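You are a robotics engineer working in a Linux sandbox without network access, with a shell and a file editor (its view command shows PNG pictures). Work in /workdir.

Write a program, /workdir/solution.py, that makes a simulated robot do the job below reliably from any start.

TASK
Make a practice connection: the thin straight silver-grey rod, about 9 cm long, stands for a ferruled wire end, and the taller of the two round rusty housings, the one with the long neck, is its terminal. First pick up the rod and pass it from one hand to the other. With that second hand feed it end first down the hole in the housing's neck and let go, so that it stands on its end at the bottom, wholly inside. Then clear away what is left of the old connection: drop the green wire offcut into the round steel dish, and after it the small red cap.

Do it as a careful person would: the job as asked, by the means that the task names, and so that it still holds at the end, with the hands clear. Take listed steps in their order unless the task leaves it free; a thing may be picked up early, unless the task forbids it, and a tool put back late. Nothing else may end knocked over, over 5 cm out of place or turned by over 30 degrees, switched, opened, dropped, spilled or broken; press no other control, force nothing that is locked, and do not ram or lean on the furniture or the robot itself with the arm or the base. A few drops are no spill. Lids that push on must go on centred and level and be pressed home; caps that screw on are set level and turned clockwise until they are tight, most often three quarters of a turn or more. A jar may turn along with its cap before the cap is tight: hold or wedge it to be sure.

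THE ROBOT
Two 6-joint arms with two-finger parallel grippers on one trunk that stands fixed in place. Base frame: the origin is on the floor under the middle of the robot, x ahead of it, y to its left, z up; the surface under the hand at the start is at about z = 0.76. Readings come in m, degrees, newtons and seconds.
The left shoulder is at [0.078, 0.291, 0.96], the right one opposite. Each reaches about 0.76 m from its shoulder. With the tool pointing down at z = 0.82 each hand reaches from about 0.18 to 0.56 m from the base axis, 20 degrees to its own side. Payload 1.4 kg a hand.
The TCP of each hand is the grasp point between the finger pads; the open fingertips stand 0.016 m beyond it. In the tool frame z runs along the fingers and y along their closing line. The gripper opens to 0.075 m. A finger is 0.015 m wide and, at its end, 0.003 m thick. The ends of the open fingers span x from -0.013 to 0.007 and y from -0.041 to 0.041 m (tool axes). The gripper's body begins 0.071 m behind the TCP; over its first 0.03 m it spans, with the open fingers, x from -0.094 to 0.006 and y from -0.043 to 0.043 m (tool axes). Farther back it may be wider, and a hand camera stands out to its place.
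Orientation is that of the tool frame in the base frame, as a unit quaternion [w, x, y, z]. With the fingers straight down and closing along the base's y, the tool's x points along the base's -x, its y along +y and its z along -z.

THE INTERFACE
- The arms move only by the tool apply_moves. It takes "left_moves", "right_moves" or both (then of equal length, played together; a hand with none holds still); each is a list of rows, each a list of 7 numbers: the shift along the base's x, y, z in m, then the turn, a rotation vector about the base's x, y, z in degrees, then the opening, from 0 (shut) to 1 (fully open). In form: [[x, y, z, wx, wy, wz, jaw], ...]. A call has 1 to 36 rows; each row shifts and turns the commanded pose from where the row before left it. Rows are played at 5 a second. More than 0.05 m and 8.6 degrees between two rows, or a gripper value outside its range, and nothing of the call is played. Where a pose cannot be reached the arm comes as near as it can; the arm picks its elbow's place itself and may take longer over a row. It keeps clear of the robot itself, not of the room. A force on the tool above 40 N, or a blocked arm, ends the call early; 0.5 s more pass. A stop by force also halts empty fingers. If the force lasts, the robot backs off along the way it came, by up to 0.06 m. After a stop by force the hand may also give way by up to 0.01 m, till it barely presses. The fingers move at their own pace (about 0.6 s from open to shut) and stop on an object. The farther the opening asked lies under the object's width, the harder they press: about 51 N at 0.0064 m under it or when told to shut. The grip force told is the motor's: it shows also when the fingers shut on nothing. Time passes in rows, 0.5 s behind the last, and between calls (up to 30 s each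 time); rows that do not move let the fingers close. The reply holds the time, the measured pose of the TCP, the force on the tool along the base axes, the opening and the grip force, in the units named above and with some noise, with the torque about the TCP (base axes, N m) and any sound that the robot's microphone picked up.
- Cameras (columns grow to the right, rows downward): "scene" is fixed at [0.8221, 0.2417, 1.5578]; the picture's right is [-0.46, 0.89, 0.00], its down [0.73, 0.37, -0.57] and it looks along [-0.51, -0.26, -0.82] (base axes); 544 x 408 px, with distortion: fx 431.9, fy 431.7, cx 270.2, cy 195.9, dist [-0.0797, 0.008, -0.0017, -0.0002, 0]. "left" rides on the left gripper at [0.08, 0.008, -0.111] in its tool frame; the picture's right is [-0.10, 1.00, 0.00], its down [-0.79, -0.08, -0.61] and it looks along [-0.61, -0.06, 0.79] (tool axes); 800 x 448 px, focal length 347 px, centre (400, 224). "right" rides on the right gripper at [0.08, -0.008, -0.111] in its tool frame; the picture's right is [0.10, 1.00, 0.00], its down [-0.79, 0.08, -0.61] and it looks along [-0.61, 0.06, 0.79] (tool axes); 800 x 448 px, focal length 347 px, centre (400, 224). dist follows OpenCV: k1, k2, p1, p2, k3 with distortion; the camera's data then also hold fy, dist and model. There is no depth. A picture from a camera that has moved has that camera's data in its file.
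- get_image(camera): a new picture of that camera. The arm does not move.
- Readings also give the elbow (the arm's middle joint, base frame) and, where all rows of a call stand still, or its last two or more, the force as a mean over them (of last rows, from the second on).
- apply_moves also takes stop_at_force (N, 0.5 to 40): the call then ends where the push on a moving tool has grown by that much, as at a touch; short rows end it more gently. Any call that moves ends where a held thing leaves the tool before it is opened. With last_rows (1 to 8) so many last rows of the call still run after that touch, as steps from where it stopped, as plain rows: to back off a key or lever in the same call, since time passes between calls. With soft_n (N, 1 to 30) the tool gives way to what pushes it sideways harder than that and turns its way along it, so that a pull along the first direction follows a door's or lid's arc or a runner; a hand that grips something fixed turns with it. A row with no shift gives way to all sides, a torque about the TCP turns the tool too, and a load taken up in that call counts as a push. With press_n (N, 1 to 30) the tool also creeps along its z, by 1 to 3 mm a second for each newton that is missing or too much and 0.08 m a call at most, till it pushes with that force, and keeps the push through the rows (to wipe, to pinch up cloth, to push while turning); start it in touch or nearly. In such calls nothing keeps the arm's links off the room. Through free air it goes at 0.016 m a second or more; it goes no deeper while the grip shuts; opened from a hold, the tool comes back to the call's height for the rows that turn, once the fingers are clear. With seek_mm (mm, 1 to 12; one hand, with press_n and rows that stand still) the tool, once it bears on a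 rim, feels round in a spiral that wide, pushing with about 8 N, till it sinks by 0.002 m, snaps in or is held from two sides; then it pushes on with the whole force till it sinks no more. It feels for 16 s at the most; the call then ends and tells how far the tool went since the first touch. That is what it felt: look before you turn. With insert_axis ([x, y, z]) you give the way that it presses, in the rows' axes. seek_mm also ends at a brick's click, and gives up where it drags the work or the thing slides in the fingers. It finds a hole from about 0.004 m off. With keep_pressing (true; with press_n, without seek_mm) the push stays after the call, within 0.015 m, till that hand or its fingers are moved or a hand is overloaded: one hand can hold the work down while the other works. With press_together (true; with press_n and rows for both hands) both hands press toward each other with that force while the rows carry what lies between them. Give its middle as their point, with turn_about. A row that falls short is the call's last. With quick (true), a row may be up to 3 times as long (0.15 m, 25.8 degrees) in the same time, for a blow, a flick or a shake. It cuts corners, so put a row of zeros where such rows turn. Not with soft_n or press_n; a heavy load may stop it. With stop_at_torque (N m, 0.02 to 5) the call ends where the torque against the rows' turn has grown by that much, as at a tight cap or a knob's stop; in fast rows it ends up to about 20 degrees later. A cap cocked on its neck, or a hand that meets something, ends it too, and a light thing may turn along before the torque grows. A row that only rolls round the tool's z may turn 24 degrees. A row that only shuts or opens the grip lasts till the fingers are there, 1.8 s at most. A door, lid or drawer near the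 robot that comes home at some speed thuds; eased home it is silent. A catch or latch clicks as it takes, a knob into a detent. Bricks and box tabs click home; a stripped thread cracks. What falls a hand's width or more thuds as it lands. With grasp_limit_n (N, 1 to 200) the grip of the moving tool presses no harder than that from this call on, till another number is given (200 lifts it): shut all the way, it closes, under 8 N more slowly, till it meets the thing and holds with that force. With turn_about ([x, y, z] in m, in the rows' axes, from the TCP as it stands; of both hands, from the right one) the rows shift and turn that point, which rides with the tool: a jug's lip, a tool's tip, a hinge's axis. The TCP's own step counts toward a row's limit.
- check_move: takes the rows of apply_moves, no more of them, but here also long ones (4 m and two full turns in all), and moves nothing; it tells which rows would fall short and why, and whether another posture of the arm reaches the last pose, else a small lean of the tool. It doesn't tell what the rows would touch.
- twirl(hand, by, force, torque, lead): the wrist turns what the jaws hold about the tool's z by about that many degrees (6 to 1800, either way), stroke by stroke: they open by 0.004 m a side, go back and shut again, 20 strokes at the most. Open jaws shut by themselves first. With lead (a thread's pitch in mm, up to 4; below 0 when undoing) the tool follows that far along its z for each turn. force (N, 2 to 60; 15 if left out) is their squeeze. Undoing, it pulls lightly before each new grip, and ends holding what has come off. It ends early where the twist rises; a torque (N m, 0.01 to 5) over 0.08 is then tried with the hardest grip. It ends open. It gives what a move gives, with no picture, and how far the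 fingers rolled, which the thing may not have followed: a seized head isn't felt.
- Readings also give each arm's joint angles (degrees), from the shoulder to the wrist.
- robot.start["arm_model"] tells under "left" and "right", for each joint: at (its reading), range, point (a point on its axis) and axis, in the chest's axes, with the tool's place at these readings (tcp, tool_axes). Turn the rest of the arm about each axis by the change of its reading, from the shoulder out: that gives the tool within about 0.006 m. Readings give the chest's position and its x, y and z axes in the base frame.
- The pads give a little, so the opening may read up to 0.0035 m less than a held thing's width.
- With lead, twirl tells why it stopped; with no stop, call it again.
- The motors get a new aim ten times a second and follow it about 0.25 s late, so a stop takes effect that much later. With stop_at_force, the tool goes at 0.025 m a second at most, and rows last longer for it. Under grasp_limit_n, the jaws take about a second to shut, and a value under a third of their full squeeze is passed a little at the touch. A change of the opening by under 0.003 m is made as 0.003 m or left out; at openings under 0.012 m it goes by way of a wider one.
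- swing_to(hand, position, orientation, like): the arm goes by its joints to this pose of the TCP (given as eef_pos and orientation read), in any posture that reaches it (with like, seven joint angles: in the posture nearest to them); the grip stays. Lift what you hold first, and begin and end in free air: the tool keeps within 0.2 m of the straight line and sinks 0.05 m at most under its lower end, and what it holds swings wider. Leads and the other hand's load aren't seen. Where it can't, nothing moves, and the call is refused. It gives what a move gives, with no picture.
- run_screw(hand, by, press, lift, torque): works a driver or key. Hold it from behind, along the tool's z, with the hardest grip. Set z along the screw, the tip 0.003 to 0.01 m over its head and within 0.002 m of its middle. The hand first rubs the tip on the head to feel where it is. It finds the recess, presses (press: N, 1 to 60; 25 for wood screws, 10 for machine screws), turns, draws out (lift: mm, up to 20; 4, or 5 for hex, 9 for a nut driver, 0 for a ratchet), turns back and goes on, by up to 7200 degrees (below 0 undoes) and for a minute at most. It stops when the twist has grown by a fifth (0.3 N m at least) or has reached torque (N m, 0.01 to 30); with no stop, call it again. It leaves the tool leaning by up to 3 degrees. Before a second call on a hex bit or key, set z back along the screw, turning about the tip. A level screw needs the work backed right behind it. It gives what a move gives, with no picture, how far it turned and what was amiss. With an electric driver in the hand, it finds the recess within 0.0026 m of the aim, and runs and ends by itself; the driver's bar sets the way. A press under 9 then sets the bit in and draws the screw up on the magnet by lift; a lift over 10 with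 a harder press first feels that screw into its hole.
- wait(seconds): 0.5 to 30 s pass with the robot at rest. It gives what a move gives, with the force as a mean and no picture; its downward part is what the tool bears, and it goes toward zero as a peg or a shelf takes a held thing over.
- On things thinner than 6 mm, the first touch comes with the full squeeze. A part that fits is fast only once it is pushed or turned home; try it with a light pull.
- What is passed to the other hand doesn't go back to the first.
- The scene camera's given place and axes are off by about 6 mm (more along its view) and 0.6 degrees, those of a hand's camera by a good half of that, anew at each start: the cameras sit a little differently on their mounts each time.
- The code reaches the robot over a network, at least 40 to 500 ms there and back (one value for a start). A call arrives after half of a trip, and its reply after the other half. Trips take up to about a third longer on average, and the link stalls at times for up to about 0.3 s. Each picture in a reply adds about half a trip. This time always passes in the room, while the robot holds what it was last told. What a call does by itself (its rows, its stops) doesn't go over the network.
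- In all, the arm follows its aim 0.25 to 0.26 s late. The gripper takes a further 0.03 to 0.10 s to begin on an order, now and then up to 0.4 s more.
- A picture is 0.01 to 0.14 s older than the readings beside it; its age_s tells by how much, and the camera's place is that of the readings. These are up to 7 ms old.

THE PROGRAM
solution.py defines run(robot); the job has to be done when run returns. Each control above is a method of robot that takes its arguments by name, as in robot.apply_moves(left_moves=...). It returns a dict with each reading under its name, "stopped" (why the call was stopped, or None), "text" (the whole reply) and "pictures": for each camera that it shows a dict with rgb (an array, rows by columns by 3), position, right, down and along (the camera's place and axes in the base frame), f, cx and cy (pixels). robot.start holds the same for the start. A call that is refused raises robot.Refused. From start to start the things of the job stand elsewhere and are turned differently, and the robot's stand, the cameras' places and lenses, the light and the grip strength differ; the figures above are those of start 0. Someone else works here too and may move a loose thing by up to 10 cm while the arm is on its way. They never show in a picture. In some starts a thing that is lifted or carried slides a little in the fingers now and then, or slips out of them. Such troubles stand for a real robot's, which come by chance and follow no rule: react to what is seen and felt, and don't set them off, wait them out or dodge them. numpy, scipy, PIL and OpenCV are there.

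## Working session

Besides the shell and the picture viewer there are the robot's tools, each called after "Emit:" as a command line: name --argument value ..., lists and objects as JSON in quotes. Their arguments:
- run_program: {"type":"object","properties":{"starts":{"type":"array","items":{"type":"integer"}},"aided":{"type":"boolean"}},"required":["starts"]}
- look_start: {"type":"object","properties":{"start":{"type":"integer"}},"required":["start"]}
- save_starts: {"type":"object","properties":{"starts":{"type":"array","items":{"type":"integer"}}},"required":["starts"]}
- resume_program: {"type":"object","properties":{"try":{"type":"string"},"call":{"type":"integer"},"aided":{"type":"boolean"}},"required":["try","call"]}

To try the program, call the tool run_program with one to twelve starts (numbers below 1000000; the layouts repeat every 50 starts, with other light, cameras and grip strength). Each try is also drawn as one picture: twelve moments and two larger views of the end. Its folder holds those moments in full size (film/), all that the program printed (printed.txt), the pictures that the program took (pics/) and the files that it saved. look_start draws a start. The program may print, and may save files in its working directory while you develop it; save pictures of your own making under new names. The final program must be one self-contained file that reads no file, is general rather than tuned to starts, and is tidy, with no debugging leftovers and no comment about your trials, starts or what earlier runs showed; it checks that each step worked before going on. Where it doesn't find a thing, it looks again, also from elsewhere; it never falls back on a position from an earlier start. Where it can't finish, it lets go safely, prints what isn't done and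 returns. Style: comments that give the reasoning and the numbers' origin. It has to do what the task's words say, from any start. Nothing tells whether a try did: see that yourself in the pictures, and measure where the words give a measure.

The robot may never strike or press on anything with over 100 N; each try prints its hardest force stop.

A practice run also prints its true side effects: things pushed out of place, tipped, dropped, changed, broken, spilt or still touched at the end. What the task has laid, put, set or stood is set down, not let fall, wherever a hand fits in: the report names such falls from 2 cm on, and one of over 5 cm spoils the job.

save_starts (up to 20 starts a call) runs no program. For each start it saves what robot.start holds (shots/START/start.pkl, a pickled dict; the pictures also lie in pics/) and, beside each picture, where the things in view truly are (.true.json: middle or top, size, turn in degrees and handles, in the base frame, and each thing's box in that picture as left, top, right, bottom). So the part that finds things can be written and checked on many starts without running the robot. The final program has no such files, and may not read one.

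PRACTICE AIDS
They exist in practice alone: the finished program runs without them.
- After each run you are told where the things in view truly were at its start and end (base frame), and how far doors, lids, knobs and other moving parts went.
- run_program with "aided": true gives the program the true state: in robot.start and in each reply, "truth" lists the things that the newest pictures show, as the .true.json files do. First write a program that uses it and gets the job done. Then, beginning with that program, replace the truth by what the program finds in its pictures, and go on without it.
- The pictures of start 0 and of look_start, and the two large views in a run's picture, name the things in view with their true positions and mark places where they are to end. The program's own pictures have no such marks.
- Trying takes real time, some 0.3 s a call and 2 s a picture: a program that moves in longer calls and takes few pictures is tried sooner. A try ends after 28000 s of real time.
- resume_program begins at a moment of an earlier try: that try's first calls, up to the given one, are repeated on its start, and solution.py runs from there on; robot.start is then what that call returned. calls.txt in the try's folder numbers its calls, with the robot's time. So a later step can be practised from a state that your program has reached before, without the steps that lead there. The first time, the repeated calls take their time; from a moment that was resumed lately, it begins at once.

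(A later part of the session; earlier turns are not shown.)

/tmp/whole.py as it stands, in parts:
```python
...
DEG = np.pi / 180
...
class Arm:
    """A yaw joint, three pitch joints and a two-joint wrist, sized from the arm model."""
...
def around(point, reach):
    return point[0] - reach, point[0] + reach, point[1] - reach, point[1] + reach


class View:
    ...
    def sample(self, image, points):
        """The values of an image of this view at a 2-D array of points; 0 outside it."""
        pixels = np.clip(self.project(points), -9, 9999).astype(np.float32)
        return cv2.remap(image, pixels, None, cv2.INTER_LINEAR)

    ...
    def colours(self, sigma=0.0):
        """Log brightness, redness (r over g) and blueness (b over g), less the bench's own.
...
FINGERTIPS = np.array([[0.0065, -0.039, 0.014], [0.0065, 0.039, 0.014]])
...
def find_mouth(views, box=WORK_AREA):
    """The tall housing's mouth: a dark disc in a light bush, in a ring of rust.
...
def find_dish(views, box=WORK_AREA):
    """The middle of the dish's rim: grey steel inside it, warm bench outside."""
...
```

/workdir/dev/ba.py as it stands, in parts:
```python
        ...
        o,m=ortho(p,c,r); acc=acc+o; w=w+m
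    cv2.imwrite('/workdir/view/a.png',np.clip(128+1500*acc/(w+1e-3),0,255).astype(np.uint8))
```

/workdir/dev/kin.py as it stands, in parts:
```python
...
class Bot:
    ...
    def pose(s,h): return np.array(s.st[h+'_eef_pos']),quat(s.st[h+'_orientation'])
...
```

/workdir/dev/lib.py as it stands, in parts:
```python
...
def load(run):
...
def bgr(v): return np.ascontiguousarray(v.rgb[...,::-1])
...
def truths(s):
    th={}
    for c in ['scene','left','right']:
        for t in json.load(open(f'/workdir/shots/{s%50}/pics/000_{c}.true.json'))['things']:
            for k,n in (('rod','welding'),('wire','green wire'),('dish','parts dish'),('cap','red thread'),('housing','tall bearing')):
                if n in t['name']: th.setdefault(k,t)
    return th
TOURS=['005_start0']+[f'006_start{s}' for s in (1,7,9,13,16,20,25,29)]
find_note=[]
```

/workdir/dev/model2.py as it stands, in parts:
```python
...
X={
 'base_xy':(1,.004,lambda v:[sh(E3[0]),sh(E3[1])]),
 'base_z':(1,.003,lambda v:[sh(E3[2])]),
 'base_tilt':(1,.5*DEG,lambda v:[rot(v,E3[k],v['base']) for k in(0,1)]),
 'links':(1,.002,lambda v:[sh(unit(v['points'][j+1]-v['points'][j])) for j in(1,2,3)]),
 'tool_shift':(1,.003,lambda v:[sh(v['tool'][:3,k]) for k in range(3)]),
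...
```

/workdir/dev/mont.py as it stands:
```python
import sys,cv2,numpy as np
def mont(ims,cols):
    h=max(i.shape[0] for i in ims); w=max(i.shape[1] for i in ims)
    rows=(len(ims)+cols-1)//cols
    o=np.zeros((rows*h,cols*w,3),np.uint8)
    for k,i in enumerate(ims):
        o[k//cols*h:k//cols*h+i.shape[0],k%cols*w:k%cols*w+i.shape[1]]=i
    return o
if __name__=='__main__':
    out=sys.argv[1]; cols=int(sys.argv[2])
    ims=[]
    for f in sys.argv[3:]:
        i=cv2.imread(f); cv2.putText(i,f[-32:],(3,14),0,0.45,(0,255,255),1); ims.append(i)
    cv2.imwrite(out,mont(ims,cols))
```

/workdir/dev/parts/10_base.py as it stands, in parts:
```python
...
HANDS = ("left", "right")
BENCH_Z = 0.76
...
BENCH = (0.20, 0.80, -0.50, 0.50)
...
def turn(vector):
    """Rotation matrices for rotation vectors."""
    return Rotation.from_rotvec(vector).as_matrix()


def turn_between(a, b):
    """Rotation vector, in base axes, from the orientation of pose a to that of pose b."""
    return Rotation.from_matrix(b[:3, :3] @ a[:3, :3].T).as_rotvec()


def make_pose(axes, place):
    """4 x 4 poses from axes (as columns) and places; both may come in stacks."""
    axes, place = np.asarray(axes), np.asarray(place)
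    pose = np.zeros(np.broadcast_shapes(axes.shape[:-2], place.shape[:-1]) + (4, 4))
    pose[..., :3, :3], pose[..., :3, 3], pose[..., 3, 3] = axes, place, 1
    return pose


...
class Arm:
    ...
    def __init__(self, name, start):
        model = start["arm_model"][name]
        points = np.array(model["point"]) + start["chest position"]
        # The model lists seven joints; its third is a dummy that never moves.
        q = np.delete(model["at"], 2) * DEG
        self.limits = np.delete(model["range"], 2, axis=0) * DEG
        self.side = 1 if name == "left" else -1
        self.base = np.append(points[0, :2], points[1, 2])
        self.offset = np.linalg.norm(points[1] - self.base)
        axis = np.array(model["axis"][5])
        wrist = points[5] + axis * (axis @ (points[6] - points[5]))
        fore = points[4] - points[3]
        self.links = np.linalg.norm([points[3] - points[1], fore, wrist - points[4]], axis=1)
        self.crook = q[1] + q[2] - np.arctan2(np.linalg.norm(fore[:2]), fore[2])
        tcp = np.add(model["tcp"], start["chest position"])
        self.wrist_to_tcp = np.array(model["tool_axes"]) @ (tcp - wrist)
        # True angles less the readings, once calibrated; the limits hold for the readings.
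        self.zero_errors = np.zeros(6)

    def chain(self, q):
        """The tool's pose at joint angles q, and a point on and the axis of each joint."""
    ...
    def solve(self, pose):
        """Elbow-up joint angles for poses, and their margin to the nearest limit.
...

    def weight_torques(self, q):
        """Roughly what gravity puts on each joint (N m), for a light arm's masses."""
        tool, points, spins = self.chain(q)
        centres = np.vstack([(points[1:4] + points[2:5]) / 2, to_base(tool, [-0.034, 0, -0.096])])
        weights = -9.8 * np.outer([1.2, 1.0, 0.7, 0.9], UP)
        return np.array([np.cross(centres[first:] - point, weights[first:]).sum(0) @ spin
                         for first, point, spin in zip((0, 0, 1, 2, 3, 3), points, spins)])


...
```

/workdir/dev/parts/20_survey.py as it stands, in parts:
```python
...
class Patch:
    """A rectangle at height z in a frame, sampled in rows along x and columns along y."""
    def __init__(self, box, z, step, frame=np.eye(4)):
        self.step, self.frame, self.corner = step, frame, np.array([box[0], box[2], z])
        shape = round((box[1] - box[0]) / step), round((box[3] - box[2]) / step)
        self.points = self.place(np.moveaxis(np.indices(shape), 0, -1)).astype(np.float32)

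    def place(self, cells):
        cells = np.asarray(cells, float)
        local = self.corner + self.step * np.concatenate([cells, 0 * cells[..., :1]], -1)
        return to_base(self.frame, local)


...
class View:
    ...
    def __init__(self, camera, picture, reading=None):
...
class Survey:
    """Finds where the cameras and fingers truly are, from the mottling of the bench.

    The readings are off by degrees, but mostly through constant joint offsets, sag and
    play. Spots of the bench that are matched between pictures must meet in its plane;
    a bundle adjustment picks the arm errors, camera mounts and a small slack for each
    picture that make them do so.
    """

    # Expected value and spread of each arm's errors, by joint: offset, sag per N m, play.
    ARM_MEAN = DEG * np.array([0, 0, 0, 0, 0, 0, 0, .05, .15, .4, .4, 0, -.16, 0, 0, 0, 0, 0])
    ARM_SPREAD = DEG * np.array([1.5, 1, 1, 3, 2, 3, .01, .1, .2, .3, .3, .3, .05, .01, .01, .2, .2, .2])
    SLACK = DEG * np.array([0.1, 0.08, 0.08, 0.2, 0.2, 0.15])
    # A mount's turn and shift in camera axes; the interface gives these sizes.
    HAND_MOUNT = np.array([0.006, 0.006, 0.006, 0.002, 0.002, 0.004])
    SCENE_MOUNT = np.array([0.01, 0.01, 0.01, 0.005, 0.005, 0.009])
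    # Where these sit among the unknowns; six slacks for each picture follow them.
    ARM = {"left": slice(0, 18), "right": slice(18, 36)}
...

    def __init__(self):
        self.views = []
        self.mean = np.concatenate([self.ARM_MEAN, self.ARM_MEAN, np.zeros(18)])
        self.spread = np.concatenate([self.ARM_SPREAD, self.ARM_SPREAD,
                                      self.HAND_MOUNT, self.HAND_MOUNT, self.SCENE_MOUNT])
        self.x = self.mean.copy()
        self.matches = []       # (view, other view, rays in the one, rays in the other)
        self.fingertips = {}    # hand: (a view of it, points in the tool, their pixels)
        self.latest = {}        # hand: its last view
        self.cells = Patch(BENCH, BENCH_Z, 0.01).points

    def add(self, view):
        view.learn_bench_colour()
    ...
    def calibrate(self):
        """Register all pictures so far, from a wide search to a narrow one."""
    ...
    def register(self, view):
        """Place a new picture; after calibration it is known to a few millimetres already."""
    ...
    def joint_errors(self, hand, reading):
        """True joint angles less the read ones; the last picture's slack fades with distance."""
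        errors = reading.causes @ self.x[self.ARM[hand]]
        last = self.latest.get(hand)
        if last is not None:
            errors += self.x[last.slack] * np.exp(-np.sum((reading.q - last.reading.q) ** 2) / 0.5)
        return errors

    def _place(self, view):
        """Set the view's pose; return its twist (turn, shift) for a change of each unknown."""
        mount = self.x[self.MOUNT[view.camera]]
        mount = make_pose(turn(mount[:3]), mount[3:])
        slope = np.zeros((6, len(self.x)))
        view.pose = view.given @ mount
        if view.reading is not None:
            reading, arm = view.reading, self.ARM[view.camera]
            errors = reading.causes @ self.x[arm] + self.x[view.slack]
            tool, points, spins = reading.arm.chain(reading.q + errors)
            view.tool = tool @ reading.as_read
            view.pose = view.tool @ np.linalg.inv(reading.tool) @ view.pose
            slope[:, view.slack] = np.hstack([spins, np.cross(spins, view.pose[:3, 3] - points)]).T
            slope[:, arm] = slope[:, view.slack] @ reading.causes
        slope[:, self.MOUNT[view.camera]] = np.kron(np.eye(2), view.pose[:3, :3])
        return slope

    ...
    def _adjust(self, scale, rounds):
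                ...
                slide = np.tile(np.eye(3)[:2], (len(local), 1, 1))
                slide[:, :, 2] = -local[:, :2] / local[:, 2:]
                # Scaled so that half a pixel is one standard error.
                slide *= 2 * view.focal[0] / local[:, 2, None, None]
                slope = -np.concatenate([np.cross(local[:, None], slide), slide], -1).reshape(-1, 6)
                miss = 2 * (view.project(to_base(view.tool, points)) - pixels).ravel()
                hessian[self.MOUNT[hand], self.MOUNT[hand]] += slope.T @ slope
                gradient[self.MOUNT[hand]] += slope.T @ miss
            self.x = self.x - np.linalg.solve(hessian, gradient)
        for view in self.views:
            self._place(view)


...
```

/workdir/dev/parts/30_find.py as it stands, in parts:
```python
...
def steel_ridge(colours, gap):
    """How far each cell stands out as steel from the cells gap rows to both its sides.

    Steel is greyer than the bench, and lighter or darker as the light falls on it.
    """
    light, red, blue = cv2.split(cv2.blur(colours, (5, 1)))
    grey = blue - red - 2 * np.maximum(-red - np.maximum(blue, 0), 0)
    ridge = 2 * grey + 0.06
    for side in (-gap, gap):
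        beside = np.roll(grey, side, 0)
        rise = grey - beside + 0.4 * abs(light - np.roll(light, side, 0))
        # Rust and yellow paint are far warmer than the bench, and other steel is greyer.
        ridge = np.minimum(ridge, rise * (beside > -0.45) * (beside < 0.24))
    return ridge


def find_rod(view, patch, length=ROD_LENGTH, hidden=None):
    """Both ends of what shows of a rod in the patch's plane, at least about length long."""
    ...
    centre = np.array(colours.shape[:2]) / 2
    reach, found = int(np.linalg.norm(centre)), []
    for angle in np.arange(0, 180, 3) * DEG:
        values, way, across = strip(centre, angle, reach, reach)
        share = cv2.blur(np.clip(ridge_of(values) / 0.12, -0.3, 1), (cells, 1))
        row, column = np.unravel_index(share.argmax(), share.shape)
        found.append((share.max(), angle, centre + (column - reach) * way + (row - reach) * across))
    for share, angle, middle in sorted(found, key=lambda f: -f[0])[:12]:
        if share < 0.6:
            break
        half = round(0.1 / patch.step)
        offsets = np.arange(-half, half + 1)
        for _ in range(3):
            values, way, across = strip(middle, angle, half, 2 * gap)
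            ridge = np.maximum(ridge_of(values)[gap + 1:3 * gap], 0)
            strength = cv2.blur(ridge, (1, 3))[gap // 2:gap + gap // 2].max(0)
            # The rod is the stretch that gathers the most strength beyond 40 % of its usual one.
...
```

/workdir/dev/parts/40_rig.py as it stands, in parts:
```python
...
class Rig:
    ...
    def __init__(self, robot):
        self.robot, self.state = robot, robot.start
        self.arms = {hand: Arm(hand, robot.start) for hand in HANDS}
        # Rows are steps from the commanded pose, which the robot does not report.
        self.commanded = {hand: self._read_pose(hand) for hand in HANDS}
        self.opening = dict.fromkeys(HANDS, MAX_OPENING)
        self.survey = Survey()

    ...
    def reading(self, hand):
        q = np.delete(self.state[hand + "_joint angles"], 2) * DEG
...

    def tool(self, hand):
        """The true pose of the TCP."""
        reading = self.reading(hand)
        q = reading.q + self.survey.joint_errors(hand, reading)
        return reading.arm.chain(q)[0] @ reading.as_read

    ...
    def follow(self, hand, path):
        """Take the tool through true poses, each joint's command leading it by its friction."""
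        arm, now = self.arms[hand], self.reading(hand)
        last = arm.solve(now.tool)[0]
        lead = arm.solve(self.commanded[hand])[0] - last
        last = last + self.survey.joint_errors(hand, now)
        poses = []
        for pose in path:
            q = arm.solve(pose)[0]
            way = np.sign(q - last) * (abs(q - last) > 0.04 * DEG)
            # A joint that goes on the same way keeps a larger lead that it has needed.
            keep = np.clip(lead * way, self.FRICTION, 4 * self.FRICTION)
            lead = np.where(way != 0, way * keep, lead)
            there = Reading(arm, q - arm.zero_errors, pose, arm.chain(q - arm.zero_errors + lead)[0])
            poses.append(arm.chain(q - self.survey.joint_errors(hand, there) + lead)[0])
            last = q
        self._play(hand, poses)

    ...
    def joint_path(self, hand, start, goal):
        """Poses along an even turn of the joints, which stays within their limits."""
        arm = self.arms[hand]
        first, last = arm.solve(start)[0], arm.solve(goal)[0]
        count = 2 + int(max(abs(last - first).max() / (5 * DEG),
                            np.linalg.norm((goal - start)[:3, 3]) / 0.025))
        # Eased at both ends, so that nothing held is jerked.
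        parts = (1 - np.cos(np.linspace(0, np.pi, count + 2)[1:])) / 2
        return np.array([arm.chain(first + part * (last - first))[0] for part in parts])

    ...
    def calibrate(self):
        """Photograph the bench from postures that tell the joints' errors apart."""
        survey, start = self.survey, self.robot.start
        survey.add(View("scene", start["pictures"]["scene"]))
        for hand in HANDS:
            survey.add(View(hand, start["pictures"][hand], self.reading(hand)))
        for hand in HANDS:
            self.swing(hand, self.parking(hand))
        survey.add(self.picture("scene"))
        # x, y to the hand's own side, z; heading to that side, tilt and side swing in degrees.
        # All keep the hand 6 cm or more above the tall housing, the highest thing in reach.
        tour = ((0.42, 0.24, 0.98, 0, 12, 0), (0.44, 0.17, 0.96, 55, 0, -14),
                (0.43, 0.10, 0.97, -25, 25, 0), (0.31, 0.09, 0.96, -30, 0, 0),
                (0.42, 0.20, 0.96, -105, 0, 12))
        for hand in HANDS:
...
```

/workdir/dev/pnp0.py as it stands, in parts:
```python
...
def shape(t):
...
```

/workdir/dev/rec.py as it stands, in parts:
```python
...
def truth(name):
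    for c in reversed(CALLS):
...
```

```bash
cd /workdir; cat > /tmp/e.py <<'E'
import sys; sys.path.insert(0,'/workdir/dev'); from model2 import *
X['base_xy']=(1,.02,X['base_xy'][2])
for r,o in O.items():
    f=fit(o,['base_xy','base_z','base_tilt'],1); x=f['x']; n=len(o['x']); sd=np.sqrt(np.diag(np.linalg.inv(f['H'])))
    print(r,'xyL,xyR',x[n:n+4]*1e3,'z',x[n+4:n+6]*1e3,'tilt',x[n+6:]/DEG,'\n      L',x[:6]/DEG,'R',x[18:24]/DEG,'scene',x[48:51]/DEG,x[51:54]*1e3,'slackchi',((x/f['sp'])[54:n]**2).sum().round(1))
print('sd',sd[n:n+6]*1e3,sd[n+6:]/DEG,sd[:6]/DEG)
import json
for s in (0,1,7,9,13,16,20,25,29):
    d=pickle.load(open(f'/workdir/shots/{s}/start.pkl','rb')); print(s,d['chest position'],d['chest axes'],[np.round(d['arm_model'][h]['point'][0],4) for h in('left','right')])
E
python3 /tmp/e.py
```

```text
005_start0 xyL,xyR [ -9.12   2.71 -10.58   1.72] z [-1.02 -0.49] tilt [ 0.27 -0.68 -0.05 -0.51] 
      L [-0.18 -0.13 -0.06 -2.48 -1.04  1.89] R [ 0.05  0.15 -0.5  -2.12  0.61 -0.09] scene [-0.29  0.78  0.19] [ 0.58 -0.72  3.98] slackchi 5.0
006_start1 xyL,xyR [ 6.21  2.07 -7.07 -3.42] z [-0.78 -0.47] tilt [ 0.25 -0.95 -0.04 -0.51] 
      L [-0.18  0.45  0.04  1.43 -1.06  0.57] R [-0.2   0.05 -0.32 -1.61 -0.7   2.98] scene [ 0.3   0.75 -0.16] [-0.47 -4.54 -3.56] slackchi 8.9
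006_start7 xyL,xyR [ 1.92  1.22 -2.03  2.63] z [-0.89 -0.59] tilt [ 0.17 -0.51  0.03 -0.4 ] 
      L [ 0.25  0.03 -0.22  0.65  0.53  0.92] R [ 0.52 -0.05 -0.19 -0.77  1.74 -1.65] scene [-0.15  0.77  0.01] [ 0.26 -4.28 -9.39] slackchi 4.2
006_start9 xyL,xyR [3.06 2.83 5.79 3.45] z [-0.85 -1.31] tilt [ 0.06 -0.63 -0.15 -0.71] 
      L [ 0.56  0.01 -0.02  0.36  0.94  2.17] R [-0.15  0.36 -0.14  1.32  0.53 -1.24] scene [-0.34 -0.14 -0.13] [ -1.43   2.83 -14.86] slackchi 8.2
006_start13 xyL,xyR [ 0.95  2.48 -3.74 -0.3 ] z [-1.78 -0.59] tilt [ 0.17 -0.46 -0.14 -0.44] 
      L [ 0.46 -0.05 -0.32  0.38  0.77  3.92] R [ 0.2   0.08 -0.38 -0.72  0.63  0.9 ] scene [-0.01  0.18  0.06] [-1.79 -0.83  1.47] slackchi 5.9
006_start16 xyL,xyR [ 16.98   2.49 -24.29  -0.3 ] z [-1.29 -0.82] tilt [-0.08 -0.85 -0.49 -1.05] 
      L [ 0.01  0.32  0.19  3.61 -0.21 -1.26] R [-0.21  0.42 -0.5  -5.11 -0.64  1.87] scene [ 0.26  0.01 -0.  ] [ 0.72 -0.64 -5.97] slackchi 11.3
006_start20 xyL,xyR [-1.93 -0.64 -2.63 -2.59] z [-1.51 -0.49] tilt [ 0.06 -0.78 -0.23 -0.71] 
      L [ 0.08 -0.13 -0.01 -0.22  0.52 -0.34] R [-0.84  0.21 -0.13 -0.26 -2.3   1.5 ] scene [ 0.52  0.63 -0.28] [-2.15 -1.49 -6.66] slackchi 9.8
006_start25 xyL,xyR [-9.13  2.56  2.65 -2.4 ] z [-0.33 -1.41] tilt [ 0.22 -0.72 -0.19 -0.98] 
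      L [-0.97  0.26 -0.46 -1.92 -2.59  0.23] R [-0.66  0.3   0.05  0.4  -1.88  2.21] scene [0.18 0.03 0.04] [-1.9   0.8  -2.36] slackchi 5.5
006_start29 xyL,xyR [-0.49  2.41 13.01  0.38] z [-1.2  -1.99] tilt [ 0.34 -0.63 -0.12 -0.82] 
      L [-0.26 -0.26 -0.02 -0.66 -1.4   0.28] R [-0.63  0.18  0.14  2.02 -1.73 -3.12] scene [0.07 0.5  0.4 ] [  2.22  -3.59 -12.82] slackchi 5.9
sd [1.96 2.08 1.71 1.87 2.22 2.36] [0.22 0.31 0.14 0.21] [0.26 0.48 0.75 0.53 0.21 0.27]
0 [0.0002, -0.0, 0.96] [[1.0, -0.0002, 0.0], [0.0002, 1.0, 0.0], [0.0, 0.0, 1.0]] [array([ 0.06,  0.3 , -0.04]), array([ 0.06, -0.3 , -0.04])]
1 [-0.0001, -0.0001, 0.9601] [[1.0, -0.0002, 0.0], [0.0002, 1.0, 0.0], [0.0, 0.0, 1.0]] [array([ 0.06,  0.3 , -0.04]), array([ 0.06, -0.3 , -0.04])]
7 [0.0001, 0.0002, 0.9601] [[1.0, 0.0, 0.0], [0.0, 1.0, 0.0], [0.0, 0.0, 1.0]] [array([ 0.06,  0.3 , -0.04]), array([ 0.06, -0.3 , -0.04])]
9 [-0.0, 0.0002, 0.9601] [[1.0, -0.0002, 0.0], [0.0002, 1.0, 0.0], [0.0, 0.0, 1.0]] [array([ 0.06,  0.3 , -0.04]), array([ 0.06, -0.3 , -0.04])]
13 [0.0001, 0.0, 0.9601] [[1.0, -0.0002, 0.0], [0.0002, 1.0, 0.0], [0.0, 0.0, 1.0]] [array([ 0.06,  0.3 , -0.04]), array([ 0.06, -0.3 , -0.04])]
16 [-0.0002, -0.0001, 0.9599] [[1.0, -0.0002, 0.0], [0.0002, 1.0, 0.0], [0.0, 0.0, 1.0]] [array([ 0.06,  0.3 , -0.04]), array([ 0.06, -0.3 , -0.04])]
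20 [-0.0, 0.0001, 0.9599] [[1.0, -0.0002, 0.0], [0.0002, 1.0, 0.0], [0.0, 0.0, 1.0]] [array([ 0.06,  0.3 , -0.04]), array([ 0.06, -0.3 , -0.04])]
25 [0.0, -0.0, 0.96] [[1.0, -0.0002, 0.0], [0.0002, 1.0, 0.0], [0.0, 0.0, 1.0]] [array([ 0.06,  0.3 , -0.04]), array([ 0.06, -0.3 , -0.04])]
29 [-0.0001, -0.0, 0.96] [[1.0, -0.0002, 0.0], [0.0002, 1.0, 0.0], [0.0, 0.0, 1.0]] [array([ 0.06,  0.3 , -0.04]), array([ 0.06, -0.3 , -0.04])]
```

```bash
cd /workdir; cat > /tmp/e.py <<'E'
import sys,copy; sys.path.insert(0,'/workdir/dev'); from model2 import *
import model2
np.set_printoptions(precision=3)
def cols(o,extra):
    # per-arm extra columns mirrored so that both arms share a prior
    J=np.vstack([v['slope'] for v in o['views']]); C={}
    for h,s in(('left',1),('right',-1)):
        L=[]
        for n in extra:
            fn=X[n][2]; k=len(fn(o['views'][1])); c=np.vstack([np.array(fn(v)).T if v['cam']==h else np.zeros((6,k)) for v in o['views']])
            if n=='base_xy': c[:,1]*=s
            if n=='base_tilt': c[:,0]*=s
            if n=='tool_shift': c[:,1]*=s
            L.append(c)
        C[h]=np.hstack(L)
    return J,C
def em(extra,rounds=60):
    o=next(iter(O.values())); k=cols(o,extra)[1]['left'].shape[1]
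    mean=np.r_[o['mean'][:18],np.zeros(k)]; sp=np.r_[o['spread'][:18],np.concatenate([[X[n][1]]*len(X[n][2](o['views'][1])) for n in extra])]; slack=o['spread'][54:60].copy(); mm=np.zeros(6); ms=o['spread'][36:42].copy()
    P=[(o,)+cols(o,extra) for o in O.values()]
    for it in range(rounds):
        tot=0; xs=[];vs=[];sl=[];mx=[];mv=[]
        for o,J,C in P:
            n=J.shape[1]; J=np.hstack([J,C['left'],C['right']]); iL=np.r_[0:18,n:n+k]; iR=np.r_[18:36,n+k:n+2*k]
            m=np.r_[o['mean'],np.zeros(2*k)]; s=np.r_[o['spread'],np.zeros(2*k)]
            for i in(iL,iR): m[i]=mean; s[i]=sp
            s[54:n]=np.tile(slack,(n-54)//6); s[36:48]=np.tile(ms,2)
            x0=np.r_[o['x'],np.zeros(2*k)]; z=(x0-m)/s
            H=J.T@o['H']@J+np.diag(s**-2.); g=J.T@o['g']+z/s; c=z@z
            for Jf,mi in o['F']:
                Jf=np.pad(Jf,((0,0),(0,2*k))); H+=Jf.T@Jf; g+=Jf.T@mi; c+=mi@mi
            for nm,sg in(('housing',.0005),('rod',.001),('dish',.0015)):
                L=[(a,mi) for kk,a,mi in o['A'] if kk==nm]; a=np.mean([a for a,_ in L],0)@J; mi=np.median([mi for _,mi in L],0)
                H+=a.T@a/sg**2; g+=a.T@mi/sg**2; c+=mi@mi/sg**2
            Ci=np.linalg.inv(H); d=-Ci@g; tot+=c+g@d+np.linalg.slogdet(H)[1]+2*np.log(s).sum(); x=x0+d; v=np.diag(Ci)
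            for i in(iL,iR): xs.append(x[i]); vs.append(v[i])
            hand=np.array([w['cam']!='scene' for w in o['views']])
            sl.append((x[54:n]**2+v[54:n]).reshape(-1,6)[hand]); mx.append(x[36:48].reshape(2,6)); mv.append(v[36:48].reshape(2,6))
        xs=np.array(xs); mean=xs.mean(0); sp=np.sqrt(xs.var(0)+np.mean(vs,0)); slack=np.sqrt(np.vstack(sl).mean(0)); mx=np.vstack(mx); ms=np.sqrt((mx**2+np.vstack(mv)).mean(0))
    print(extra,'nll',tot.round(1)); print(' mean',mean[:18]/DEG,mean[18:]*1e3,'\n sd  ',sp[:18]/DEG,sp[18:]*1e3,'\n slack',slack/DEG,'mount mean',mx.mean(0)*1e3,'sd',ms*1e3)
    print(' x vs J4',np.polyfit(xs[:,3]/DEG,xs[:,18]*1e3,1),np.std(xs[:,18]*1e3-np.polyval(np.polyfit(xs[:,3]/DEG,xs[:,18]*1e3,1),xs[:,3]/DEG)))
X['base_xy']=(1,.01,X['base_xy'][2])
em(['base_xy']); em(['base_xy','base_z']); em(['base_xy','base_z','base_tilt']); em(['base_xy','base_z','tool_shift','tool_turn'])
E
python3 /tmp/e.py
```

```text
['base_xy'] nll 4081.9
 mean [-0.154  0.     0.567 -0.464 -0.091  0.51   0.     0.019 -0.093  0.363  0.253  0.005 -0.152 -0.001  0.001  0.05   0.222  0.069] [-3.175  0.375] 
 sd   [0.421 0.051 0.219 1.933 1.129 1.702 0.01  0.006 0.039 0.03  0.198 0.255 0.007 0.01  0.01  0.011 0.039 0.047] [8.582 1.218] 
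 slack [0.033 0.087 0.087 0.021 0.267 0.089] mount mean [ 1.301 -0.622 -0.347  0.461 -0.1   -0.088] sd [3.661 3.647 3.414 1.758 2.339 4.287]
 x vs J4 [ 4.383 -1.141] 1.2016684656070897
['base_xy', 'base_z'] nll 4071.4
 mean [-0.163  0.017  0.002  0.092 -0.09   0.513  0.     0.018 -0.092  0.367  0.229 -0.018 -0.149 -0.     0.     0.054  0.216  0.04 ] [-3.262  0.372 -2.321] 
 sd   [0.422 0.052 0.233 1.945 1.13  1.702 0.01  0.006 0.034 0.032 0.198 0.255 0.007 0.01  0.01  0.012 0.038 0.047] [8.58  1.193 0.331] 
 slack [0.032 0.08  0.094 0.022 0.268 0.088] mount mean [ 1.065 -0.607 -0.292  0.454 -0.12  -0.058] sd [3.592 3.551 3.442 1.749 2.337 4.282]
 x vs J4 [ 4.362 -3.664] 1.1456847827725476
['base_xy', 'base_z', 'base_tilt'] nll 3551.0
 mean [-0.147  0.265 -0.857  0.147 -0.485  0.585  0.     0.027  0.166  0.197  0.514 -0.055 -0.14   0.    -0.     0.057  0.185  0.076] [ -0.581   0.872  -3.195   1.784 -17.39 ] 
 sd   [0.408 0.181 0.406 1.927 1.22  1.701 0.01  0.007 0.029 0.045 0.095 0.229 0.005 0.01  0.01  0.025 0.016 0.035] [9.06  1.546 0.435 2.825 3.755] 
 slack [0.027 0.017 0.012 0.023 0.058 0.031] mount mean [ 1.045 -0.796 -0.123  0.467 -0.125  0.01 ] sd [3.173 4.36  4.099 1.801 2.367 4.228]
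 x vs J4 [ 4.597 -1.257] 1.7795713784204807
['base_xy', 'base_z', 'tool_shift', 'tool_turn'] nll 4032.9
 mean [-0.243 -0.006 -0.126  0.129 -0.126  0.474  0.     0.01  -0.052  0.4    0.211 -0.071 -0.134 -0.     0.     0.043  0.155 -0.017] [-3.039 -0.42  -2.241 -0.545  0.262  0.733  0.857 -0.075] 
 sd   [0.436 0.062 0.262 1.937 1.134 1.715 0.01  0.006 0.03  0.034 0.192 0.253 0.006 0.01  0.01  0.011 0.036 0.046] [8.575 1.15  0.319 0.48  0.409 0.209 1.59  0.878] 
 slack [0.024 0.052 0.118 0.017 0.274 0.086] mount mean [ 0.174  0.126 -0.065  0.348 -0.241 -0.249] sd [2.823 2.875 2.998 1.736 2.389 4.33 ]
 x vs J4 [ 4.382 -3.605] 1.0718519208297734
```

```bash
cd /workdir; python3 - <<'E'
p='dev/parts/10_base.py'; s=open(p).read()
s=s.replace('''        # True angles less the readings, once calibrated; the limits hold for the readings.
        self.zero_errors = np.zeros(6)
''','''        # Set by the calibration: true angles less the readings (the limits hold for the
        # readings), and how the whole arm stands off its drawn place.
        self.zero_errors = np.zeros(6)
        self.stance = np.eye(4)
''')
s=s.replace('''    def weight_torques(self, q):''','''    def reach(self, pose):
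        """The same for true poses in the room."""
        return self.solve(np.linalg.inv(self.stance) @ pose)

    def weight_torques(self, q):''')
open(p,'w').write(s)

p='dev/parts/20_survey.py'; s=open(p).read()
old=s[s.index('    # Expected value and spread of each arm'):s.index('    def __init__(self):\n        self.views')]
new='''    # Expected value and spread of an arm's errors. By joint, in degrees: offset, sag per
    # N m and play; then the tilt of its base about x and y, and its shift.
    ARM_MEAN = np.append(DEG * np.array([0, .25, -.85, 0, 0, 0, 0, .03, .17, .2, .5, 0,
                                         -.14, 0, 0, .06, .19, .08, 0, -1]), [0, 0, -.003])
    ARM_SPREAD = np.append(DEG * np.array([.6, .3, .5, 2.5, 1.5, 2.5, .01, .03, .06, .12, .15, .25,
                                           .03, .01, .01, .06, .06, .08, .25, .25]), [.003, .002, .001])
    SLACK = DEG * np.array([0.06, 0.05, 0.05, 0.1, 0.12, 0.1])
    # The base's turn and shift for a unit of each error. The readings hold fairly well at
    # the fingertips, so an offset of the fourth joint comes with a shift by its lever.
    STANCE = np.zeros((6, 23))
    STANCE[[0, 1, 3, 4, 5], 18:], STANCE[3, 3] = np.eye(5), 0.26
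    # A mount's turn and shift in camera axes; the interface gives these sizes.
    HAND_MOUNT = np.array([0.005, 0.005, 0.005, 0.002, 0.002, 0.004])
    SCENE_MOUNT = np.array([0.01, 0.01, 0.01, 0.005, 0.005, 0.009])
    # Where these sit among the unknowns; six slacks for each picture follow them.
    ARM = {"left": slice(0, 23), "right": slice(23, 46)}
    MOUNT = {"left": slice(46, 52), "right": slice(52, 58), "scene": slice(58, 64)}

'''
s=s.replace(old,new)
s=s.replace('''    def __init__(self):
        self.views = []
''','''    def __init__(self, arms):
        self.arms, self.views = arms, []
''')
s=s.replace('''        self.cells = Patch(BENCH, BENCH_Z, 0.01).points
''','''        self.cells = Patch(BENCH, BENCH_Z, 0.01).points
        self._set_arms()
''')
s=s.replace('''        errors = reading.causes @ self.x[self.ARM[hand]]
''','''        errors = reading.causes @ self.x[self.ARM[hand]][:18]
''')
s=s.replace('''    def _place(self, view):''','''    def _set_arms(self):
        for hand, arm in self.arms.items():
            errors = self.x[self.ARM[hand]]
            tilt, shift = turn(self.STANCE[:3] @ errors), self.STANCE[3:] @ errors
            arm.zero_errors, arm.stance = errors[:6], make_pose(tilt, arm.base + shift - tilt @ arm.base)

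    def _place(self, view):''')
old=s[s.index('            reading, arm = view.reading, self.ARM[view.camera]'):s.index('        slope[:, self.MOUNT[view.camera]] = np.kron')]
new='''            reading, arm, own = view.reading, self.arms[view.camera], self.ARM[view.camera]
            errors = reading.causes @ self.x[own][:18] + self.x[view.slack]
            tool, points, spins = arm.chain(reading.q + errors)
            view.tool = arm.stance @ tool @ reading.as_read
            view.pose = view.tool @ np.linalg.inv(reading.tool) @ view.pose
            eye = view.pose[:3, 3]
            slope[:, view.slack] = np.hstack([spins, np.cross(spins, eye - points)]).T
            slope[:, own] = self.STANCE + np.pad(slope[:, view.slack] @ reading.causes, ((0, 0), (0, 5)))
            slope[3:, own] += np.cross(self.STANCE[:3].T, eye - arm.base).T
'''
s=s.replace(old,new)
s=s.replace('''            self.x = self.x - np.linalg.solve(hessian, gradient)
''','''            self.x = self.x - np.linalg.solve(hessian, gradient)
            self._set_arms()
''')
open(p,'w').write(s)

p='dev/parts/40_rig.py'; s=open(p).read()
s=s.replace('self.survey = Survey()','self.survey = Survey(self.arms)')
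s=s.replace('return reading.arm.chain(q)[0] @ reading.as_read','return reading.arm.stance @ reading.arm.chain(q)[0] @ reading.as_read')
s=s.replace('''            q = arm.solve(pose)[0]
            way''','''            q = arm.reach(pose)[0]
            way''')
s=s.replace('first, last = arm.solve(start)[0], arm.solve(goal)[0]','first, last = arm.reach(start)[0], arm.reach(goal)[0]')
s=s.replace('return np.array([arm.chain(first + part * (last - first))[0] for part in parts])','return arm.stance @ [arm.chain(first + part * (last - first))[0] for part in parts]')
s=s.replace('''        for hand in HANDS:
            self.arms[hand].zero_errors = survey.x[survey.ARM[hand]][:6].copy()
''','')
open(p,'w').write(s)
E
cat >> dev/lib.py <<'E'
def redo(D,n=14):
    S=Survey(D['arms'])
    for v in D['V'][:n]:
        v.bench_colour=None; S.add(v)
    for h,i in(('left',4),('right',9)):
        if h in D['tips']: S.fingertips[h]=(D['V'][i],FINGERTIPS,D['tips'][h])
    S.calibrate(); return S
E
cat > /tmp/b.py <<'E'
import sys,time; sys.path.insert(0,'/workdir/dev'); from lib import *
P={}
for r in TOURS:
    D=load(r); S=redo(D); T=truths(int(r.split('start')[1])); V=D['V'][1:14]
    z=(S.x-S.mean)/S.spread
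    print(r,'chi2 arms',(z[:46]**2).sum().round(1),'mounts',(z[46:58]**2).sum().round(1),'scene',(z[58:64]**2).sum().round(1),'slack',(z[64:]**2).sum().round(1),'mouth',(find_mouth(V)-T['housing']['centre'])[:2]*1e3,'dish',(find_dish(V)-T['dish']['centre'])[:2]*1e3)
    if len(D['V'])>20:
        for v in D['V'][14:]:
            v.bench_colour=None; S.add(v); a=v.tool.copy(); S.views.pop(); S.x,S.mean,S.spread=S.x[:-6],S.mean[:-6],S.spread[:-6]; v.bench_colour=None; S.register(v)
            print('   ',v.camera,(v.tool-a)[:3,3]*1e3,turn_between(a,v.tool)/DEG)
    P[r]=[(v.pose,v.tool) for v in D['V']]
pickle.dump(P,open('/workdir/dev/poses.pkl','wb'))
E
python3 /tmp/b.py
```

```text
005_start0 chi2 arms 4.1 mounts 10.7 scene 2.0 slack 6.1 mouth [ 0.079 -0.81 ] dish [ 0.621 -2.225]
    left [-0.199  0.092 -0.451] [ 0.03   0.134 -0.027]
    right [ 1.239 -0.245  0.606] [ 0.066 -0.171 -0.15 ]
    right [ 1.179 -0.481  0.382] [-0.021 -0.136 -0.156]
    right [-0.407  0.514 -0.492] [0.02  0.077 0.1  ]
    left [-0.127 -0.167  0.27 ] [-0.093  0.069  0.021]
    left [ 0.039 -0.143  0.162] [-0.041 -0.004 -0.021]
    right [-1.496 -0.123  0.137] [-0.092  0.151  0.094]
    right [-0.904  0.178  0.258] [0.009 0.122 0.019]
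    right [-1.408 -0.086 -0.309] [-0.047  0.143  0.014]
    right [-0.793 -0.444 -0.063] [-0.117  0.049 -0.043]
    right [ 1.26  -0.479 -0.496] [-0.003 -0.328 -0.171]
    right [ 0.945 -0.12  -0.426] [-0.073 -0.24   0.043]
    left [-3.455 -0.04   0.05 ] [-0.012  0.29  -0.038]
    left [-1.245  0.069  0.09 ] [ 0.047  0.131 -0.008]
    left [-0.645  0.784  0.023] [0.094 0.055 0.152]
    left [-0.365  0.215  0.191] [ 0.061 -0.03   0.047]
    left [ 0.527 -0.9   -0.19 ] [-0.081 -0.134 -0.077]
    left [-0.258  0.211  0.073] [0.045 0.044 0.038]
006_start1 chi2 arms 9.9 mounts 2.3 scene 2.5 slack 11.9 mouth [1.605 1.617] dish [0.893 1.545]
006_start7 chi2 arms 6.9 mounts 7.0 scene 3.6 slack 6.1 mouth [ 1.312 -1.286] dish [ 1.778 -1.392]
006_start9 chi2 arms 3.9 mounts 21.1 scene 4.0 slack 7.2 mouth [-0.59  -1.179] dish [-1.027 -1.441]
006_start13 chi2 arms 5.0 mounts 4.2 scene 0.2 slack 6.9 mouth [0.715 0.142] dish [ 0.736 -0.141]
006_start16 chi2 arms 18.0 mounts 5.2 scene 1.2 slack 15.0 mouth [ 1.261 -0.154] dish [ 1.478 -0.01 ]
006_start20 chi2 arms 6.4 mounts 12.2 scene 3.1 slack 11.2 mouth [1.68  3.317] dish [1.372 3.012]
006_start25 chi2 arms 16.2 mounts 6.4 scene 0.3 slack 5.0 mouth [-0.665 -0.033] dish [-0.045 -0.055]
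006_start29 chi2 arms 11.3 mounts 9.6 scene 4.0 slack 8.4 mouth [-1.617 -0.982] dish [-1.724 -1.338]
```

```bash
cd /workdir
cat >> dev/lib.py <<'E'
def tour(r):
    D=load(r)
    for v,(p,t) in zip(D['V'],pickle.load(open('/workdir/dev/poses.pkl','rb'))[r]): v.pose,v.tool=p,t
    return D
E
python3 - <<'E'
p='/workdir/dev/parts/30_find.py'; s=open(p).read()
s=s.replace('''        ridge = np.minimum(ridge, rise * (beside > -0.45) * (beside < 0.24))
    return ridge
''','''        ridge = np.minimum(ridge, rise * (beside > -0.45) * (beside < 0.24))
    # An edge, such as the dish's rim, has unlike things on its two sides.
    unlike = cv2.absdiff(np.roll(colours, gap, 0), np.roll(colours, -gap, 0)) @ np.float32([0.4, 1, 1])
    return ridge * (unlike < 0.3)
''')
open(p,'w').write(s)
E
cat > /tmp/d.py <<'E'
import sys,time; sys.path.insert(0,'/workdir/dev'); from lib import *
ims=[];good=[]
for r in TOURS:
    D=tour(r); T=truths(int(r.split('start')[1])); V=D['V'][1:14]
    for i,v in enumerate(V):
        box=(.24,T['housing']['centre'][0]+.11,-.45,.45); find_note.clear()
        w=find_rod(v,Patch(box,.762,.002))
        if w is None: continue
        e=np.linalg.norm((w.mean(0)-T['rod']['centre'])[:2])
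        if e<.01: good.append(find_note[-1]); continue
        P=Patch(around(w.mean(0),.08),.762,.001); im=v.sample(bgr(v),P.points)
        for p in w: cv2.circle(im,tuple(((p-P.corner)[1::-1]/P.step).astype(int)),3,(0,0,255))
        cv2.putText(im,f'{r[9:]}:{i+1} %.2f %.2f %.3f'%find_note[-1],(2,12),0,.35,(0,255,255)); ims.append(im)
good=np.array(good); print(len(good),np.sort(good[:,0])[:12],np.sort(good[:,1])[[0,5,30,-1]],np.sort(good[:,2]))
cv2.imwrite('view/a.png',mont(ims,8))
E
python3 /tmp/d.py
```

```text
62 [0.942 0.944 0.968 0.976 0.996 0.997 0.997 0.997 0.998 0.998 1.    1.   ] [0.118 0.138 0.209 0.277] [0.076 0.076 0.078 0.082 0.082 0.086 0.086 0.086 0.086 0.086 0.086 0.086 0.086 0.086 0.086 0.086 0.086 0.086 0.086 0.086 0.086 0.086 0.086 0.086 0.086 0.086 0.086 0.086 0.086 0.086 0.086 0.086 0.088
 0.088 0.088 0.088 0.088 0.088 0.088 0.088 0.088 0.088 0.088 0.088 0.088 0.088 0.088 0.09  0.09  0.09  0.09  0.09  0.09  0.09  0.09  0.09  0.09  0.09  0.09  0.09  0.09  0.092]
```

View /workdir/view/a.png

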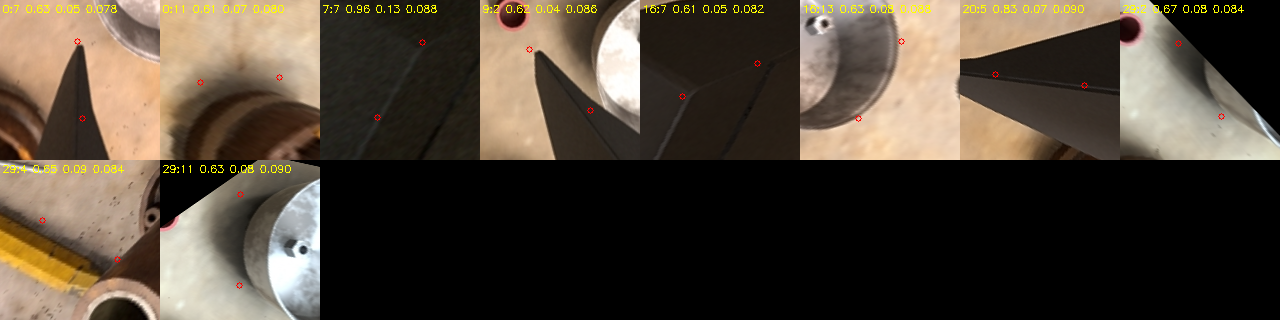

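```bash
cd /workdir; python3 - <<'E'
p='/workdir/dev/parts/30_find.py'; s=open(p).read()
s=s.replace('return ridge * (unlike < 0.3)','return ridge * (unlike < 0.3) * (np.roll(light, gap, 0) > -1.2)').replace('if share < 0.6:','if share < 0.8:')
open(p,'w').write(s)
E
cat > /tmp/a.py <<'E'
import sys,time; sys.path.insert(0,'/workdir/dev'); from lib import *
ims=[]
for r in TOURS:
    D=tour(r); V=D['V'][1:14]; t=time.time()
    P=Patch(BENCH,BENCH_Z,.004); H=np.zeros(P.points.shape[:2]); solid=np.ones_like(H,bool)
    M=[]
    for v in V:
        light,red,blue=cv2.split(v.colours(1.2))
        b=(light>-.9)&(red>-.14)&(red<.16)&(blue>-.35)&(blue-red<.2)
        M.append(cv2.erode(b.astype(np.uint8),np.ones((3,3))))
    for h in np.arange(.004,.25,.006):
        pts=P.points+np.float32([0,0,h])
        n=sum(v.sample(m,pts) for v,m in zip(V,M))
        solid&=n==0; H+=solid*.006
    im=cv2.applyColorMap(np.clip(np.sqrt(H/.2)*255,0,255).astype(np.uint8),cv2.COLORMAP_TURBO); im=cv2.resize(im,None,fx=2,fy=2,interpolation=0); cv2.putText(im,r,(3,290),0,.5,(255,255,255)); ims.append(im); print(time.time()-t)
cv2.imwrite('view/a.png',mont(ims,3))
E
python3 /tmp/a.py
```

```text
1.0350086688995361
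1.0222911834716797
0.9956309795379639
1.0148937702178955
1.033198356628418
1.039618968963623
1.0136559009552002
1.041856288909912
1.0239531993865967
```

View /workdir/view/a.png

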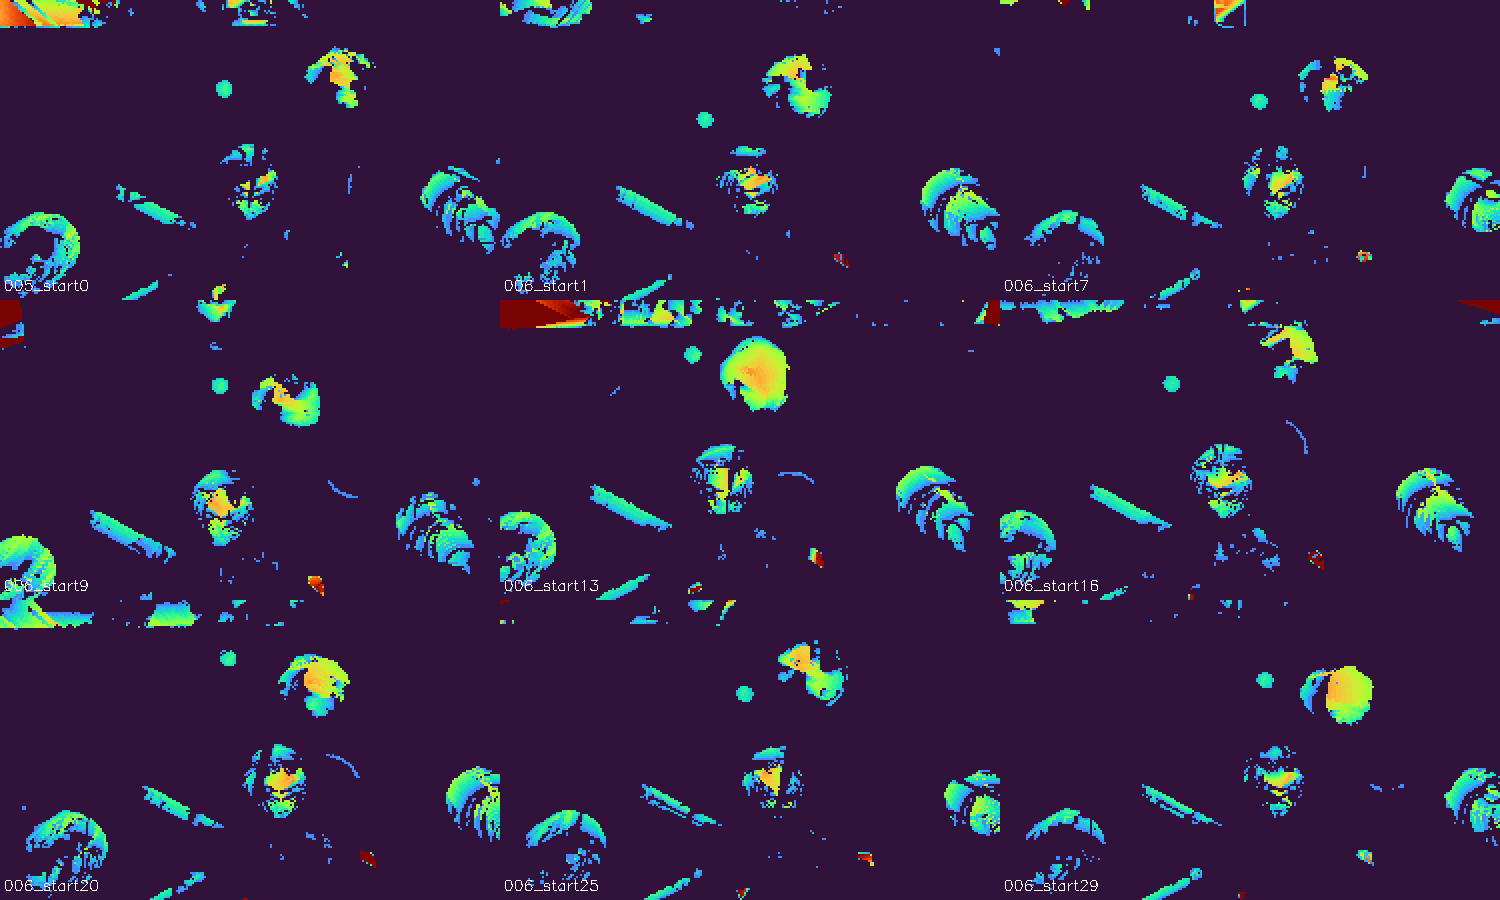

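```bash
cd /workdir; cat > /tmp/a.py <<'E'
import sys,time; sys.path.insert(0,'/workdir/dev'); from lib import *
ims=[]
for r in TOURS:
    D=tour(r); V=D['V'][1:14]; t=time.time()
    P=Patch(BENCH,BENCH_Z,.004); H=np.zeros(P.points.shape[:2]); solid=np.ones_like(H,bool)
    M=[]
    for v in V:
        light,red,blue=cv2.split(v.colours(1.2))
        b=(light>-.9)&(red>-.14)&(red<.16)&(blue>-.35)&(blue-red<.2)
        M.append(cv2.erode(b.astype(np.uint8),np.ones((5,5))))
    for h in np.arange(.004,.25,.006):
        pts=P.points+np.float32([0,0,h])
        n=sum(v.sample(m,pts) for v,m in zip(V,M))
        solid&=n<2; H+=solid*.006
    im=cv2.applyColorMap(np.clip(np.sqrt(H/.2)*255,0,255).astype(np.uint8),cv2.COLORMAP_TURBO); im=cv2.resize(im,None,fx=2,fy=2,interpolation=0); cv2.putText(im,r,(3,290),0,.5,(255,255,255)); ims.append(im)
cv2.imwrite('view/a.png',mont(ims,3))
E
python3 /tmp/a.py
```

```text
(no output)
```

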